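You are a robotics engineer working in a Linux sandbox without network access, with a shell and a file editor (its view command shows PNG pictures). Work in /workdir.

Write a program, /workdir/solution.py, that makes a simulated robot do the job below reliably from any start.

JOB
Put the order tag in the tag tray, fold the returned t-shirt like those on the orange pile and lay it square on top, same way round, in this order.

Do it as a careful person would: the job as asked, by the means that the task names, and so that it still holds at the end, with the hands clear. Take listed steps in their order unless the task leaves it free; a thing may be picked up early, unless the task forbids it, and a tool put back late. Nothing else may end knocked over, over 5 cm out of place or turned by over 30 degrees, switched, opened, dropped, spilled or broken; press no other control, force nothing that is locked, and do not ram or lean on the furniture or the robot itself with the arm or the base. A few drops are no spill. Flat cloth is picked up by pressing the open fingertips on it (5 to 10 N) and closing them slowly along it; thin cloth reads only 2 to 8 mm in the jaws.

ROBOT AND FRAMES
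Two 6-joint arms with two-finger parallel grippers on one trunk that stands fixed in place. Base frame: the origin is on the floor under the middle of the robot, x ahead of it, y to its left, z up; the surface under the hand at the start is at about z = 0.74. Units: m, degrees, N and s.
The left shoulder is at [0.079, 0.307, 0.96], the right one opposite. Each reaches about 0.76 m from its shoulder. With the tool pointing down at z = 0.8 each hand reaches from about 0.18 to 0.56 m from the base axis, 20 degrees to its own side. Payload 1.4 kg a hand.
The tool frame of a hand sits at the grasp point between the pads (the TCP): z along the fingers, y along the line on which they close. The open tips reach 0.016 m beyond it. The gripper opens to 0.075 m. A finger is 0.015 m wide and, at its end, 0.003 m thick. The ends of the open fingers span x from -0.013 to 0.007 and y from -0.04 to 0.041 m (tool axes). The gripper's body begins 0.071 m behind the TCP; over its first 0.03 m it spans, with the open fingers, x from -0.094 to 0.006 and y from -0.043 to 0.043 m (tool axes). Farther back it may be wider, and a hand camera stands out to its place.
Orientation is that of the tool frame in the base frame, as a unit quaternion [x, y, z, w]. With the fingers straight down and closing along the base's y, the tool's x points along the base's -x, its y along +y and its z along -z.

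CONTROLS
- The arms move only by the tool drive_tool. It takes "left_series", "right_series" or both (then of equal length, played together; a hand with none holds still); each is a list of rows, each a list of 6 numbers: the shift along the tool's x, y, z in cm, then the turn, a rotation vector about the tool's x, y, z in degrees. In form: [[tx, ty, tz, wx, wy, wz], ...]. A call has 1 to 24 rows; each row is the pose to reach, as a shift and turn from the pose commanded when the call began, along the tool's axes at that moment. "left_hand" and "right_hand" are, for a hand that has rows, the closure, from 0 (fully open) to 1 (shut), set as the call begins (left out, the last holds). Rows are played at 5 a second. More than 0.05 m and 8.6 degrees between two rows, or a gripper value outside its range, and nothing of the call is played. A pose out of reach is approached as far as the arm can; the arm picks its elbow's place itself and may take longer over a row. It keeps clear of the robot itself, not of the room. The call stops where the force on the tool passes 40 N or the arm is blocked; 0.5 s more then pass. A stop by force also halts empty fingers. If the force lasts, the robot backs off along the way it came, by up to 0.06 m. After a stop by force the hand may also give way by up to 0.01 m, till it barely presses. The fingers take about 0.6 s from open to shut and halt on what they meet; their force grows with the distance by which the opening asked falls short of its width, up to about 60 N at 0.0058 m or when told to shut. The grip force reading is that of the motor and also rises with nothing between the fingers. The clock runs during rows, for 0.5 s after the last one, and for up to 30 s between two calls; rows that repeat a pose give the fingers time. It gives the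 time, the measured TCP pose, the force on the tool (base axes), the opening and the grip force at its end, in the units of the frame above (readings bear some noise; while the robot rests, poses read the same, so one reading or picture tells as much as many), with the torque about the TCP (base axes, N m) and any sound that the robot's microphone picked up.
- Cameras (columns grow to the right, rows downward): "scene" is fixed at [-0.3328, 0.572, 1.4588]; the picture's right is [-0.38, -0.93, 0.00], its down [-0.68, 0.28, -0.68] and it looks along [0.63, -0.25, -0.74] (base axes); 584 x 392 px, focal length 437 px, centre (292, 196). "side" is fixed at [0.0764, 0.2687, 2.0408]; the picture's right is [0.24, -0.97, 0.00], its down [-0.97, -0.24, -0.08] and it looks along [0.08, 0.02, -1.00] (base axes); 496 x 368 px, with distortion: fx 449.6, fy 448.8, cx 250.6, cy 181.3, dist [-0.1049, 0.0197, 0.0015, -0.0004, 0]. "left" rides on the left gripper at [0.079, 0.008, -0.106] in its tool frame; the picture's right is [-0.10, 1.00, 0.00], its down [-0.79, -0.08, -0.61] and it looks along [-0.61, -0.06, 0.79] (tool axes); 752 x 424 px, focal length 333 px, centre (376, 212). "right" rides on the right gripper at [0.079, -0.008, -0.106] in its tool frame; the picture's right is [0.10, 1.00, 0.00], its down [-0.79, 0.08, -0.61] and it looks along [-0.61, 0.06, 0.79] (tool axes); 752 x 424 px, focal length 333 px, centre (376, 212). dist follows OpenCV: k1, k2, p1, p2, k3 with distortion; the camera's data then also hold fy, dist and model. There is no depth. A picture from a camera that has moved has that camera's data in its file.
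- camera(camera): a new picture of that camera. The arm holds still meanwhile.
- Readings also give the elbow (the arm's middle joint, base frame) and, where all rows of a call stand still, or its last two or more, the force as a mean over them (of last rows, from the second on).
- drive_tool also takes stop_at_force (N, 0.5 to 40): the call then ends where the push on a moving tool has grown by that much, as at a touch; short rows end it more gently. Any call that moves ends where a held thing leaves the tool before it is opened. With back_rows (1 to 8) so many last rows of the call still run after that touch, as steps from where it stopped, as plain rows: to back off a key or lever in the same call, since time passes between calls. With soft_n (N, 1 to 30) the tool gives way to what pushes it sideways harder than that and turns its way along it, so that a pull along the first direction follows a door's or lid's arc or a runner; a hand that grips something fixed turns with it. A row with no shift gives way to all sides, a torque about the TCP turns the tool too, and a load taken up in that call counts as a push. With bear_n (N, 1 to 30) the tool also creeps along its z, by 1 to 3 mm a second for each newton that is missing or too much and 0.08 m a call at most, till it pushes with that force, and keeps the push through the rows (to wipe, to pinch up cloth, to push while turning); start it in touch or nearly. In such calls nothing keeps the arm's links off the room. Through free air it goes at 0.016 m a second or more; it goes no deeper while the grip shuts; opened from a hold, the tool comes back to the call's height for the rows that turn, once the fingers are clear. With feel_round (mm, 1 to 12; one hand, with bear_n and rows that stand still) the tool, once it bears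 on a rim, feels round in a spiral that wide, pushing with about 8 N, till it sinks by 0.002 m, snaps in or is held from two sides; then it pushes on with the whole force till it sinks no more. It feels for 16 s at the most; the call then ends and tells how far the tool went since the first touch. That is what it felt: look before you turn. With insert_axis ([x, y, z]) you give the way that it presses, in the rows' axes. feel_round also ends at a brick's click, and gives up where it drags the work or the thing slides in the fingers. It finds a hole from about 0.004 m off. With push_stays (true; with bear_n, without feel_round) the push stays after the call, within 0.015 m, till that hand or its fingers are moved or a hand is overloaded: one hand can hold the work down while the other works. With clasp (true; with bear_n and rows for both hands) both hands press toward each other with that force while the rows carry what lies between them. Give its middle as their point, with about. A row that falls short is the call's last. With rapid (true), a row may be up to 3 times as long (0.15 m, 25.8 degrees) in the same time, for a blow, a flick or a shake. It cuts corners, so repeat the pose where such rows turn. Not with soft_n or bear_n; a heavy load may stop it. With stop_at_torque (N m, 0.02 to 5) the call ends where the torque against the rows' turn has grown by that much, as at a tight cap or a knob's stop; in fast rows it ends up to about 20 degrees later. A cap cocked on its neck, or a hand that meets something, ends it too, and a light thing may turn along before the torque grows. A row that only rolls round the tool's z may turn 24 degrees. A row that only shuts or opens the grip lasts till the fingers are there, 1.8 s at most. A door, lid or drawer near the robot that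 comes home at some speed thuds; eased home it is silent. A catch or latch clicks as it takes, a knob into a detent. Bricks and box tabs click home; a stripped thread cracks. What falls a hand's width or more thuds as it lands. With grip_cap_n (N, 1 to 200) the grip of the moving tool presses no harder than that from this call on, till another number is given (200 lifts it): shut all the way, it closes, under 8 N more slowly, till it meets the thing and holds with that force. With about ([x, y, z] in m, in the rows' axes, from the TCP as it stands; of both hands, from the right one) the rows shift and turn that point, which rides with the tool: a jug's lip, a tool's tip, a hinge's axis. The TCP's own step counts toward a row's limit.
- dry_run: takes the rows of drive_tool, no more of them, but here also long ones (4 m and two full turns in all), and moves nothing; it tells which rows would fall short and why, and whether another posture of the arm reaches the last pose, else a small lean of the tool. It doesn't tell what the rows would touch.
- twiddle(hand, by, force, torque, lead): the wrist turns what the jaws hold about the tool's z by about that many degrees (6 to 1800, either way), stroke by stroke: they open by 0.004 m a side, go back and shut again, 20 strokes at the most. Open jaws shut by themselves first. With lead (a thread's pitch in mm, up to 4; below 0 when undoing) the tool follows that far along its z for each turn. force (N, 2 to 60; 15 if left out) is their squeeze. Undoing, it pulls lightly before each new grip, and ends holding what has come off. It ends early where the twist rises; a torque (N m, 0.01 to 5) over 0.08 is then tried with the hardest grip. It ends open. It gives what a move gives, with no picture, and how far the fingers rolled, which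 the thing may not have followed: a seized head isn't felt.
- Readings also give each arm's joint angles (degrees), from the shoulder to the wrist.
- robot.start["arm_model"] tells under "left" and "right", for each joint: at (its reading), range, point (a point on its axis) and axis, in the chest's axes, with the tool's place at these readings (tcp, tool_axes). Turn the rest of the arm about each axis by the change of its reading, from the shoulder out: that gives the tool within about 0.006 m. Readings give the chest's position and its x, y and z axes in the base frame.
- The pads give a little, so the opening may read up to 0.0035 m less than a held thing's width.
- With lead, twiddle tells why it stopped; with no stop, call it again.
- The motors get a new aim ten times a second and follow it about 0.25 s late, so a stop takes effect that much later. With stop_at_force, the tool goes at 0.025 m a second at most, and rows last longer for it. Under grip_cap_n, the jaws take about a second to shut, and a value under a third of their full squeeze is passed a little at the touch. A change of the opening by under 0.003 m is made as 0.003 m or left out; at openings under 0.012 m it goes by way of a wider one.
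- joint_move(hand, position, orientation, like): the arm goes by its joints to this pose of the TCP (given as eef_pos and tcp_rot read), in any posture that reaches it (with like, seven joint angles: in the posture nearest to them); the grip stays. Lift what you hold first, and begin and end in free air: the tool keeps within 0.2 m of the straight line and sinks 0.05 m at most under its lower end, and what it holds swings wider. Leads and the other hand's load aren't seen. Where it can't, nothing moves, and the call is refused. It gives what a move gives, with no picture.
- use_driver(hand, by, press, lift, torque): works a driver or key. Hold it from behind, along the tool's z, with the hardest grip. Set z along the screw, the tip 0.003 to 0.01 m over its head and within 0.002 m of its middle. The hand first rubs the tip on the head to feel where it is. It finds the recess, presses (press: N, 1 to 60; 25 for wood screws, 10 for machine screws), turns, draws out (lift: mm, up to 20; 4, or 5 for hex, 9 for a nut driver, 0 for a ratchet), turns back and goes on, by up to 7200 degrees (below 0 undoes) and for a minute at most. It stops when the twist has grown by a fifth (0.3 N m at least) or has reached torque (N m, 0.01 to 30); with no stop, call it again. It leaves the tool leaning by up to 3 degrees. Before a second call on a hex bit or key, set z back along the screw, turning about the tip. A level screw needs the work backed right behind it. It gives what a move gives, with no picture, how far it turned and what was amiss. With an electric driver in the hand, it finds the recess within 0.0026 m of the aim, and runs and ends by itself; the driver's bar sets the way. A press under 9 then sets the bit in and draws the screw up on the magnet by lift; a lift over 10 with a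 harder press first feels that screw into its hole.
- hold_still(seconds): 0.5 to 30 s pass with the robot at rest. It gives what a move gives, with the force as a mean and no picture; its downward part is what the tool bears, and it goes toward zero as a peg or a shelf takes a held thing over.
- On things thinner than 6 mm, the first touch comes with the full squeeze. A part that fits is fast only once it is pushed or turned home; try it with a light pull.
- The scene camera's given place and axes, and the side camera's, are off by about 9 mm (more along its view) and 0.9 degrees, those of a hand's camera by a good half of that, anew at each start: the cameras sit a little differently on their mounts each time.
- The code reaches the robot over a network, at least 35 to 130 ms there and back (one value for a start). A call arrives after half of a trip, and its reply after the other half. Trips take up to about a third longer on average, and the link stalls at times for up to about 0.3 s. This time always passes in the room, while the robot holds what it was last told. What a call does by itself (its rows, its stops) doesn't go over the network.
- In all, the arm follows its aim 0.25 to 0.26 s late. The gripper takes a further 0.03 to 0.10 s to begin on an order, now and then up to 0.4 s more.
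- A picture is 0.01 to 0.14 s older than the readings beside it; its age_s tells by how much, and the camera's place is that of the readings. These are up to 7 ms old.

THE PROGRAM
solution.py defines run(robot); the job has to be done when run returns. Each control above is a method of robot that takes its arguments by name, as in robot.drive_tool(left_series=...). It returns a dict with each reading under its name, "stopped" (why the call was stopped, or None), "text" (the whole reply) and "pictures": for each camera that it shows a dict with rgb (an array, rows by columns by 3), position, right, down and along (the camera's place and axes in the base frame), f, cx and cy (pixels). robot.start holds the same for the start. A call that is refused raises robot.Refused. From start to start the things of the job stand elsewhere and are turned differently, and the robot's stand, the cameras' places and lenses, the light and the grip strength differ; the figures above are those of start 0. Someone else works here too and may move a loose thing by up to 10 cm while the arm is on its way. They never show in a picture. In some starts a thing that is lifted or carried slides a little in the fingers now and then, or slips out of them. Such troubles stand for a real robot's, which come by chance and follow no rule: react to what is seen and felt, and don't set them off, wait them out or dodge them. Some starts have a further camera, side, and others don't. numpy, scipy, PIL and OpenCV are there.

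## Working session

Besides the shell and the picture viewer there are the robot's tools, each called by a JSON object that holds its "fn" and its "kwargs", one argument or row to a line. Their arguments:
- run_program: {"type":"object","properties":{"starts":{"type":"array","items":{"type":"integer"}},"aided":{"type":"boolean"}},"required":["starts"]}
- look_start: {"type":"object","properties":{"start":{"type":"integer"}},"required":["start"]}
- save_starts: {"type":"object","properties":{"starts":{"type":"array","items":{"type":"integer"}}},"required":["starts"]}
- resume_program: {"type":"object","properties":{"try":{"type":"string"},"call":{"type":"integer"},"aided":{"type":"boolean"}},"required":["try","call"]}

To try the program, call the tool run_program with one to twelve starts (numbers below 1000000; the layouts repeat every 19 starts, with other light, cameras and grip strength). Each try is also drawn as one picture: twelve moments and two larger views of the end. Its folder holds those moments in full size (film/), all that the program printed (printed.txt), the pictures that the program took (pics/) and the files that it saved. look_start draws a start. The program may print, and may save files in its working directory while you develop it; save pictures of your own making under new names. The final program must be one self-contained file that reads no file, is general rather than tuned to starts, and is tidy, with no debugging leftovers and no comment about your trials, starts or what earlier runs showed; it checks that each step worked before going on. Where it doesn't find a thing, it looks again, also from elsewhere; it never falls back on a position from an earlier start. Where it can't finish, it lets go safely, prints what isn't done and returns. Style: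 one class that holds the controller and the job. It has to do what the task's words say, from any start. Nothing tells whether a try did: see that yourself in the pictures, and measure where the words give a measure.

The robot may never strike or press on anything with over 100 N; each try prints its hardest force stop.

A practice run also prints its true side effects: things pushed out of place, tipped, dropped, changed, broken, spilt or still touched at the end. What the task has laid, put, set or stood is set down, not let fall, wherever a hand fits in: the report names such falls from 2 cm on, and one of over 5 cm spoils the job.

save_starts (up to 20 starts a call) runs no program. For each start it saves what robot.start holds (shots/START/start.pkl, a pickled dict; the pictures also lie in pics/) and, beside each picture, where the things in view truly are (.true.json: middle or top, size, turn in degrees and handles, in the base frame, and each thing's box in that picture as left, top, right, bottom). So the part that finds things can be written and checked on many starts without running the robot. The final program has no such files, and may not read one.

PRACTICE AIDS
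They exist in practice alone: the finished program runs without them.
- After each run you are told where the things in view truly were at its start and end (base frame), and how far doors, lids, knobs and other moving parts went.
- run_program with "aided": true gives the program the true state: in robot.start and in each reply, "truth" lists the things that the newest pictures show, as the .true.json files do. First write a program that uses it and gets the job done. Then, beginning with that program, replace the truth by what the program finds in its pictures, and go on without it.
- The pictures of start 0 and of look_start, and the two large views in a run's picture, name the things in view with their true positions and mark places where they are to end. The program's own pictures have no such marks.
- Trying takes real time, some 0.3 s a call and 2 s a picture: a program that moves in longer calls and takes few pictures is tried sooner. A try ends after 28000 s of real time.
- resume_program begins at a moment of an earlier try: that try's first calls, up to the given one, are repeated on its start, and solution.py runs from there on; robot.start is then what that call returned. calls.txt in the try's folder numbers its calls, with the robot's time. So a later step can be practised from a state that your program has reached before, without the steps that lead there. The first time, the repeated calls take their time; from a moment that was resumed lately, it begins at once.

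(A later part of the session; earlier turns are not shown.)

```bash
cd /workdir && wc -l src/*.py && cat src/a_motion.py
```

```text
   432 src/a_motion.py
   348 src/b_seeing.py
   116 src/c_tag.py
   541 src/d_cloth.py
   130 src/e_fold.py
   355 src/f_pile.py
   134 src/g_job.py
     4 src/i_run.py
     1 src/s14.py
     1 src/s4.py
     6 src/x1.py
    10 src/x10.py
     1 src/x11.py
     5 src/x12.py
    43 src/x13.py
    28 src/x2.py
    16 src/x3.py
    29 src/x4.py
    22 src/x5.py
    20 src/x6.py
     6 src/x7.py
    17 src/x8.py
    19 src/x9.py
   102 src/z_dev.py
  2386 total
"""Put the order tag in its tray, then spread, fold and pile the returned t-shirt."""
import functools
import itertools

import cv2
import numpy as np
from scipy import ndimage
from scipy.spatial.transform import Rotation

# The robot: lengths in m, angles in degrees.
HANDS = ('left', 'right')
SIDES = {'left': 1, 'right': -1}
BASE = {'left': np.array([0.06, 0.3, 0.96]), 'right': np.array([0.06, -0.3, 0.96])}
TOOL_DOWN = np.diag([-1.0, 1.0, -1.0])
UP = np.array([0.0, 0.0, 1.0])
WRIST = np.array([-0.044, 0.0, -0.1663])
JOINT_LOW = np.array([-134.0, -84.0, 38.0, -84.0, -84.0, -113.0])
JOINT_HIGH = np.array([134.0, 114.0, 170.0, 84.0, 84.0, 113.0])
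FINGER_TIP = 0.015
FULL_OPENING = 0.075
# Balls (x, y, z, radius in the tool frame) round the gripper's rail, camera and wrist.
TOOL_BALLS = np.array([[-0.044, 0.0, -0.105, 0.045], [-0.044, 0.065, -0.1, 0.032], [-0.044, -0.065, -0.1, 0.032],
                       [0.083, 0.0, -0.113, 0.03], [-0.044, 0.0, -0.166, 0.05]])
# Balls round the forearm, the wrist and the tool, each in its own frame, which the other arm has to keep out of.
ARM_BALLS = (np.array([[-0.012, 0.0, -0.012, 0.064], [0.008, 0.0, 0.047, 0.081], [0.116, 0.0, 0.06, 0.042],
                       [0.185, 0.0, 0.064, 0.043], [0.243, 0.0, 0.06, 0.052]]),
             np.array([[0.065, 0.0, -0.067, 0.04]]),
             np.array([[-0.04, 0.0, -0.15, 0.036], [-0.077, 0.053, -0.066, 0.02], [-0.077, -0.053, -0.066, 0.02],
                       [-0.04, 0.0, -0.09, 0.035], [0.084, 0.0, -0.12, 0.024], [0.0, 0.0, -0.012, 0.04]]))
# Corners of the shut fingers' end, and of the fingers where they are widest, in the tool frame.
FINGER_END = np.array([[x, y, 0.016] for x in (-0.013, 0.007) for y in (-0.003, 0.003)])
FINGER_BODY = np.array([[x, y, -0.055] for x in (-0.08, 0.007) for y in (-0.034, 0.034)])
# Boxes are (x, y, turn, length, width, bottom, top).
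MOUNTING_PLATE = (0.052, 0.0, 0.0, 0.225, 0.83, 0.8, 0.912)
MAST = (-0.05, 0.0, 0.0, 0.22, 0.14, 0.0, 2.0)
ROBOT_PARTS = [MOUNTING_PLATE, MAST, *((*base[:2], 0.0, 0.13, 0.13, 0.84, 1.02) for base in BASE.values())]

# The things of the job: length, width, height.
TABLE_Z = 0.74
SIZES = {'tray': (0.15, 0.14, 0.035), 'tag': (0.062, 0.04, 0.018), 'pile': (0.212, 0.182, 0.058)}
CORNER_RADIUS = {'tray': 0.01, 'tag': 0.002, 'pile': 0.02}
PILE_FOOT = np.array([0.229, 0.189])
PILE_GYRATION = 0.073  # how far from its middle the table's friction acts on it
PILE_SUN = (-0.052, 0.0, 0.0)  # the print on the top shirt; the collar is towards x
SUN_RAYS = 10
PILE_RIM = PILE_FOOT / 2 * np.array([(x, y) for x in (-1, -0.5, 0, 0.5, 1) for y in (-1, -0.5, 0, 0.5, 1)
                                     if 1 in (abs(x), abs(y))])

# Half the outline of the spread t-shirt: along it from the hem, and across it from its middle line.
HALF_SHIRT = np.array([[0.0, 0.157], [0.25, 0.157], [0.248, 0.2], [0.338, 0.234], [0.385, 0.125], [0.432, 0.052]])
SHIRT = np.vstack([HALF_SHIRT, [[0.423, 0.0]], HALF_SHIRT[::-1] * [1, -1]])
BODY = np.array([[0.0, 0.155], [0.36, 0.155], [0.42, 0.07], [0.42, -0.07], [0.36, -0.155], [0.0, -0.155]])
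SHIRT_SUN = np.array([0.258, 0.0])
HEAP_AREA = 0.065
# Lays that a hold is from the one for folding, by what the left and right hands have and whether the back faces the robot.
LAYS_LEFT = {('hem', 'hem', True): 0.0, ('sleeve', 'sleeve', False): 0.7,
             ('sleeve', 'sleeve', True): 3.0, ('hem', 'hem', False): 3.2}
FOLD_AT = 0.091  # from the middle line to the folded sides
COLLAR_END = np.array([[0.405, FOLD_AT], [0.432, 0.052], [0.423, 0.0], [0.432, -0.052], [0.405, -FOLD_AT]])
STRIP = np.vstack([[0.0, FOLD_AT], COLLAR_END, [0.0, -FOLD_AT]])
ONE_SIDE_IN = np.vstack([STRIP[:4], SHIRT[-6:]])
PACKET = (0.214, 0.184, 0.022)  # the folded t-shirt's length, width and height
HALF_FOLD_AT = 0.211
LOADED_PILE = (*SIZES['pile'][:2], SIZES['pile'][2] + PACKET[2])

CELL = 0.0025
PINCH_REACH = 0.63
HIGH_REACH = 0.7
HANG_HEIGHT = 0.53
LAY_WIDTH = 0.44
ARMS_GAP = 0.02
MOST_LAYS = 16
MOST_TRIES = 5
MOST_PUSHES = 32
PUSH_FRICTION = 0.15
PUSH_COST = 0.004  # what a push has to gain to be worth it
SLIDE_PRESS = 22  # N
SLIDE_OPENING = 0.06

# What a pixel shows.
OTHER, TABLE, TRAY, CLOTH, TAG, PRINT = range(6)
COLOUR = {'tray': TRAY, 'tag': TAG, 'pile': CLOTH}


class ShirtFolder:
    """Two-armed controller and the job that it does."""

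    def __init__(self, robot):
        self.robot = robot
        self.reading = robot.start
        self.command = {hand: self.read_pose(hand) for hand in HANDS}
        self.holding = dict.fromkeys(HANDS, False)
        self.fixed_cameras = [name for name in robot.start['pictures'] if name not in HANDS]
        self.casts = {name: self.cast_of(picture['rgb']) for name, picture in robot.start['pictures'].items()}
        self.errors = {name: np.zeros(len(self.doubts(name))) for name in (*HANDS, *self.fixed_cameras)}
        self.places = {}
        self.sizes = dict(SIZES)
        self.sun = np.array(PILE_SUN)  # the place of the topmost print, in the pile's frame
        self.homes = {}  # where the things stood that have been moved aside
        self.push_slack = {}  # per side of the pile, how much of a push's stroke is lost
        self.leniencies = itertools.count(0.0, 0.003)
        self.leniency = 0.0  # added to the tolerances for the folds; it grows with every new beginning
        self.table = None
        self.fixtures = ROBOT_PARTS
        self.chance = np.random.default_rng(0)

    # ------------------------------------------------------------------ geometry

    @staticmethod
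    def turn(axis, angle):
        """Rotation matrix about the x, y or z axis (0, 1 or 2)."""
        cos, sin = np.cos(np.radians(angle)), np.sin(np.radians(angle))
        i, j = (axis + 1) % 3, (axis + 2) % 3
        matrix = np.eye(3)
        matrix[i, i], matrix[i, j], matrix[j, i], matrix[j, j] = cos, -sin, sin, cos
        return matrix

    @staticmethod
    def direction(angle):
        return np.array([np.cos(np.radians(angle)), np.sin(np.radians(angle))])

    @staticmethod
    def bearing(vector):
        return np.degrees(np.arctan2(vector[1], vector[0]))

    @staticmethod
    def wrap(angle, period=360):
        return (angle + period / 2) % period - period / 2

    @staticmethod
    def point(xy, height):
        """The point at a height above the table."""
        return np.array([xy[0], xy[1], TABLE_Z + height])

    @staticmethod
    def between(first, second, share):
        """The pose a share of the way from one pose to another."""
        turn = Rotation.from_matrix(first[1].T @ second[1]).as_rotvec()
        return first[0] + share * (second[0] - first[0]), first[1] @ Rotation.from_rotvec(share * turn).as_matrix()

    @staticmethod
    def angle_between(first, second):
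        return np.degrees(np.arccos(np.clip((np.trace(first.T @ second) - 1) / 2, -1, 1)))

    def to_base(self, place, local):
        """Points of the frame at place (x, y, turn), in the base frame."""
        return np.asarray(local) @ self.turn(2, place[2])[:2, :2].T + np.asarray(place[:2])

    def to_local(self, place, points):
        return (np.asarray(points)[..., :2] - np.asarray(place[:2])) @ self.turn(2, place[2])[:2, :2]

    def place_in(self, place, local):
        """A place given in the frame at another place, in the base frame."""
        return np.r_[self.to_base(place, local[:2]), place[2] + local[2]]

    def outside(self, box, points):
        """How far points lie outside a box's footprint; negative within it."""
        excess = np.abs(self.to_local(box, points)) - np.array(box[3:5]) / 2
        return np.linalg.norm(np.maximum(excess, 0), axis=-1) + np.minimum(excess.max(axis=-1), 0)

    def box_of(self, thing):
        length, width, height = self.sizes[thing]
        return (*self.places[thing], length, width, TABLE_Z, TABLE_Z + height)

    def obstacles(self, things=('tray', 'pile')):
        return [self.box_of(thing) for thing in things if thing in self.places]

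    # ---------------------------------------------------------------- kinematics

    def attitude(self, heading, tilt=0.0):
        """Fingers down, tilted towards a heading and closing level, across it."""
        return self.turn(2, heading) @ self.turn(1, -tilt) @ TOOL_DOWN

    def azimuth(self, hand, position):
        return self.bearing(np.asarray(position[:2]) - BASE[hand][:2])

    @staticmethod
    def radius(hand, positions):
        return np.linalg.norm(np.asarray(positions)[..., :2] - BASE[hand][:2], axis=-1)

    def joints_for(self, hand, position, axes):
        """The six joint angles of a pose; beyond the arm's length, those of the stretched arm."""
        wrist = position + axes @ WRIST - BASE[hand]
        swing = self.bearing(wrist)
        local = self.turn(2, -swing) @ axes @ TOOL_DOWN
        pitch = np.arctan2(local[0, 2], local[2, 2])
        out = np.hypot(wrist[0], wrist[1]) - 0.02 + 0.074 * np.sin(pitch)
        up = wrist[2] + 0.074 * np.cos(pitch)
        upper, fore = 0.264, np.hypot(0.245, 0.06)
        cosine = min(1.0, max(-1.0, (out ** 2 + up ** 2 - upper ** 2 - fore ** 2) / (2 * upper * fore)))
        bend = np.arccos(cosine)
        shoulder = np.arctan2(out, up) - np.arctan2(fore * np.sin(bend), upper + fore * cosine)
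        elbow = bend + np.arctan2(0.06, 0.245)
        return np.array([swing, *np.degrees([shoulder, elbow, pitch + np.pi - shoulder - elbow,
                                             -np.arcsin(np.clip(local[1, 2], -1, 1)),
                                             np.arctan2(local[1, 0], local[1, 1])])])

    def chain(self, hand, joints):
        """The poses of the forearm, the wrist and the tool at these joint angles."""
        axes = self.turn(2, joints[0])
        shoulder = BASE[hand] + 0.02 * axes[:, 0]
        axes = axes @ self.turn(1, joints[1])
        forearm = shoulder + 0.264 * axes[:, 2], axes @ self.turn(1, joints[2] - 90)
        wrist = forearm[0] + forearm[1] @ [0.245, 0.0, 0.06], forearm[1] @ self.turn(1, joints[3] - 90)
        axes = wrist[1] @ self.turn(0, joints[4]) @ self.turn(2, joints[5]) @ TOOL_DOWN
        return forearm, wrist, (wrist[0] - 0.074 * wrist[1][:, 2] - axes @ WRIST, axes)

    def true_pose(self, hand, pose, errors):
        """Where the tool truly is at a pose as read."""
        position, axes = self.chain(hand, self.joints_for(hand, *pose) + errors[6:12])[2]
        tilt = self.turn(0, errors[15]) @ self.turn(1, errors[16])
        return BASE[hand] + errors[12:15] + tilt @ (position - BASE[hand]), tilt @ axes

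    def readings_for(self, hand, position, axes):
        """What the joints read when the tool truly is at a pose."""
        errors = self.errors[hand]
        back = self.turn(1, -errors[16]) @ self.turn(0, -errors[15])
        return self.joints_for(hand, BASE[hand] + back @ (position - BASE[hand] - errors[12:15]), back @ axes) - errors[6:12]

    def read_pose(self, hand):
        return (np.array(self.reading[hand + '_eef_pos'], float),
                Rotation.from_quat(self.reading[hand + '_tcp_rot']).as_matrix())

    def actual(self, hand):
        return self.true_pose(hand, self.read_pose(hand), self.errors[hand])

    def aimed(self, hand):
        return self.true_pose(hand, self.command[hand], self.errors[hand])

    def within_joints(self, hand, position, axes):
        joints = self.readings_for(hand, position, axes)
        return (joints > JOINT_LOW).all() and (joints < JOINT_HIGH).all()

    def reaches(self, hand, position, axes, things=('tray', 'pile')):
        """Whether the arm can take a pose with its gripper's body clear of the room."""
        if not self.within_joints(hand, position, axes):
            return False
        centres, radii = position + TOOL_BALLS[:, :3] @ axes.T, TOOL_BALLS[:, 3]
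        if (centres[:, 2] - radii).min() < TABLE_Z + 0.008:
            return False
        for box in self.fixtures + self.obstacles(things):
            rise = np.maximum(0, np.maximum(centres[:, 2] - box[6], box[5] - centres[:, 2]))
            if (rise < radii + 0.005).any() and (
                    np.hypot(np.maximum(self.outside(box, centres), 0), rise) < radii + 0.005).any():
                return False
        return True

    def lean(self, hand, position, axes):
        """The pose with these axes leaned in the arm's plane as little as it needs, or None."""
        position = np.asarray(position, float)
        plane = self.turn(2, self.azimuth(hand, position))
        for angle in itertools.chain([0], *((step, -step) for step in range(2, 42, 2)), range(42, 126, 2)):
            leaned = plane @ self.turn(1, -angle) @ plane.T @ axes
            if self.reaches(hand, position, leaned):
                return position, leaned
        return None

    def stance(self, hand, position, roll=0.0, tilt=0.0):
        """The most upright pose at a position, rolled away from the arm's plane, or None."""
        axes = self.attitude(self.azimuth(hand, position), tilt) @ self.turn(2, -roll)
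        return next(filter(None, (self.lean(hand, position, self.turn(1, back) @ axes) for back in (0, 12, 24, 36))), None)

    def level_stance(self, hand, position, headings, most_tilt=38):
        """The first pose with level fingertips, at one of the headings, that also has room above."""
        for heading in headings:
            for tilt in sorted(range(-38, most_tilt + 1, 2), key=abs):
                axes = self.attitude(heading, tilt)
                if all(self.reaches(hand, position + rise * UP, axes) for rise in (-0.004, 0.04)):
                    return position, axes
        return None

    def balls(self, hand, pose):
        links = self.chain(hand, self.joints_for(hand, *pose))
        return np.vstack([np.c_[position + balls[:, :3] @ axes.T, balls[:, 3]]
                          for (position, axes), balls in zip(links, ARM_BALLS)])

    def arms_gap(self, poses):
        """The room between the two arms at these poses."""
        left, right = (self.balls(hand, poses[hand]) for hand in HANDS)
        return (np.linalg.norm(left[:, None, :3] - right[:, :3], axis=2) - left[:, None, 3] - right[:, 3]).min()

    def least_gap(self, ways):
        """The least room between the arms while they follow their waypoints; one with a single one stays there."""
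        count = max(map(len, ways.values()))
        ways = {hand: way + way[-1:] * (count - len(way)) for hand, way in ways.items()}
        return min(self.arms_gap({hand: self.between(way[leg], way[leg + 1], share) for hand, way in ways.items()})
                   for leg in range(count - 1) for share in (0.25, 0.5, 0.75, 1.0))

    # -------------------------------------------------------------------- motion

    def call(self, control, **arguments):
        reply = getattr(self.robot, control)(**arguments)
        if 'left_eef_pos' in reply:
            self.reading = reply
        return reply

    def rows_through(self, ways, speed):
        """Poses, a fifth of a second apart, that lead the hands through their waypoints together."""
        now = {hand: self.aimed(hand) for hand in ways}
        rows = {hand: [now[hand]] for hand in ways}
        stride, swing = speed / 5, 8.2 * max(1.0, speed / 0.24)

        def steps(first, second, slack):
            return int(np.ceil(max(1e-6, *(max(np.linalg.norm(second[hand][0] - first[hand][0]) / (slack * stride),
                                               self.angle_between(first[hand][1], second[hand][1]) / swing)
                                           for hand in ways))))

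        for waypoints in zip(*ways.values()):
            if any(pose is None for pose in waypoints):
                raise RuntimeError('a place is out of reach')
            goal = dict(zip(ways, waypoints))
            count = steps(now, goal, 1.0)
            for step in range(1, count + 1):
                last = {hand: rows[hand][-1] for hand in ways}
                poses = {hand: self.between(now[hand], goal[hand], step / count) for hand in ways}
                if step < count:
                    poses = {hand: self.lean(hand, *pose) or pose for hand, pose in poses.items()}
                parts = steps(last, poses, 1.001)
                for hand in ways:
                    rows[hand] += [self.between(last[hand], poses[hand], (part + 1) / parts) for part in range(parts)]
            now = goal
        return {hand: poses[1:] for hand, poses in rows.items()}

    def move(self, ways, speed=0.235, opening=None, lag=0.035, **options):
        """Lead hands through waypoints; whether they got to the end."""
        rows = self.rows_through(ways, speed)
        if speed > 0.24:
            options['rapid'] = True
        for start in range(0, len(next(iter(rows.values()))), 24):
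            arguments = dict(options)
            for hand, poses in rows.items():
                position, axes = self.command[hand]
                poses = [self.chain(hand, self.readings_for(hand, *pose))[2] for pose in poses[start:start + 24]]
                arguments[hand + '_series'] = [
                    [*(100 * axes.T @ (spot - position)).tolist(),
                     *Rotation.from_matrix(axes.T @ turned).as_rotvec(degrees=True).tolist()] for spot, turned in poses]
                if opening is not None:
                    arguments[hand + '_hand'] = 1 - opening / FULL_OPENING
                self.command[hand] = poses[-1]
            stopped = self.call('drive_tool', **arguments)['stopped']
            if not all([self.keep_track(hand, stopped, 'bear_n' in options, lag) for hand in rows]):
                return False
        return True

    def keep_track(self, hand, stopped, bearing, lag):
        """Square the remembered command with the readings; False if the call fell short."""
        command, read = self.command[hand], self.read_pose(hand)
        if bearing and not stopped:
            way = command[1][:, 2]
            self.command[hand] = command[0] + way * (way @ (read[0] - command[0]) + 0.005), command[1]
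        elif stopped or np.linalg.norm(command[0] - read[0]) > lag or self.angle_between(command[1], read[1]) > 290 * lag:
            self.command[hand] = read
            return False
        elif not self.holding[hand] and read[0][2] > TABLE_Z + 0.05:
            self.command[hand] = self.between(command, read, 0.2)
        return True

    def set_jaws(self, hands, opening, **options):
        return self.move({hand: [self.aimed(hand)] for hand in hands}, opening=opening, **options)

    def way_over(self, hand, goal, height):
        """Waypoints to a pose: up to a height, round the shoulder and down."""
        start = self.aimed(hand)
        ends = [self.lean(hand, np.array([*pose[0][:2], max(pose[0][2], TABLE_Z + height)]), pose[1]) or pose
                for pose in (start, goal)]
        first, last = (self.joints_for(hand, *pose) for pose in ends)
        way = [ends[0]]
        for share in (0.25, 0.5, 0.75):
            position, axes = self.chain(hand, first + share * (last - first))[2]
            position[2] = max(position[2], TABLE_Z + height)
            way.append(self.lean(hand, position, axes) or (position, axes))
        return [pose for pose, before in zip(way + [ends[1], goal], [start] + way + [ends[1]])
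                if pose is goal or np.linalg.norm(pose[0] - before[0]) > 0.002
                or self.angle_between(pose[1], before[1]) > 1]

    def gap_on_way(self, hand, way, still):
        """The least room that a hand's way leaves to the other arm, which stays at a pose."""
        return self.least_gap({hand: [self.aimed(hand), *way], self.other(hand): [still]})

    def is_clear(self, hand, way):
        """Whether a hand's way leaves the other arm enough room, or no less than it has."""
        now = {hand: self.aimed(hand) for hand in HANDS}
        return self.gap_on_way(hand, way, now[self.other(hand)]) > min(0.04, max(self.arms_gap(now) - 0.003, 0.012))

    def step_apart(self):
        """Move both hands a little, never downward, so that the arms get more room."""
        now, options = {hand: self.aimed(hand) for hand in HANDS}, []
        for _ in range(60):
            ways = {hand: [pose, self.lean(hand, pose[0] + self.chance.uniform((-0.06, -0.06, 0.01), 0.06), pose[1])]
                    for hand, pose in now.items()}
            if all(way[1] and self.angle_between(way[0][1], way[1][1]) < 25 for way in ways.values()):
                goal = {hand: way[1] for hand, way in ways.items()}
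                options.append((min(self.least_gap(ways), 0.05) + 0.5 * min(self.arms_gap(goal), 0.08), goal))
        if options:
            self.move({hand: [pose] for hand, pose in max(options, key=lambda option: option[0])[1].items()}, 0.15)

    def travel(self, hand, goal, height=0.13, opening=None, speed=0.4):
        """Take an empty hand to a pose, moving the other one aside if it is in the way."""
        if goal is None:
            raise RuntimeError('a place is out of reach')
        other = self.other(hand)
        for _ in range(6):
            way = self.way_over(hand, goal, height)
            clear = self.is_clear(hand, way)
            if not clear and not self.holding[other]:
                aside = self.way_over(other, self.rest_pose(other), 0.2)
                clear = self.is_clear(other, aside) and self.move({other: aside}, speed)
            if clear and self.move({hand: way}, speed, opening):
                return
            self.step_apart()
        raise RuntimeError('an arm is held up on its way')

    def raise_hands(self, hands, rise):
        poses = {hand: self.aimed(hand) for hand in hands}
        return self.move({hand: [self.lean(hand, position + rise * UP, axes) or (position + rise * UP, axes)]
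                          for hand, (position, axes) in poses.items()})

    @staticmethod
    def other(hand):
        return HANDS[hand == 'left']

    def raised(self, hand, azimuth, radius, height, roll=0.0, tilt=0.0):
        """A pose in the air, given round the shoulder."""
        return self.stance(hand, self.point(BASE[hand][:2] + radius * self.direction(azimuth), height), roll, tilt)

    def rest_pose(self, hand):
        return self.raised(hand, 45 if hand == 'left' else -45, 0.24, 0.3)

    def rest(self, hands=HANDS):
        for hand in sorted(hands, key=lambda hand: -self.gap_on_way(
                hand, self.way_over(hand, self.rest_pose(hand), 0.2), self.aimed(self.other(hand)))):
            self.travel(hand, self.rest_pose(hand), 0.2)
```

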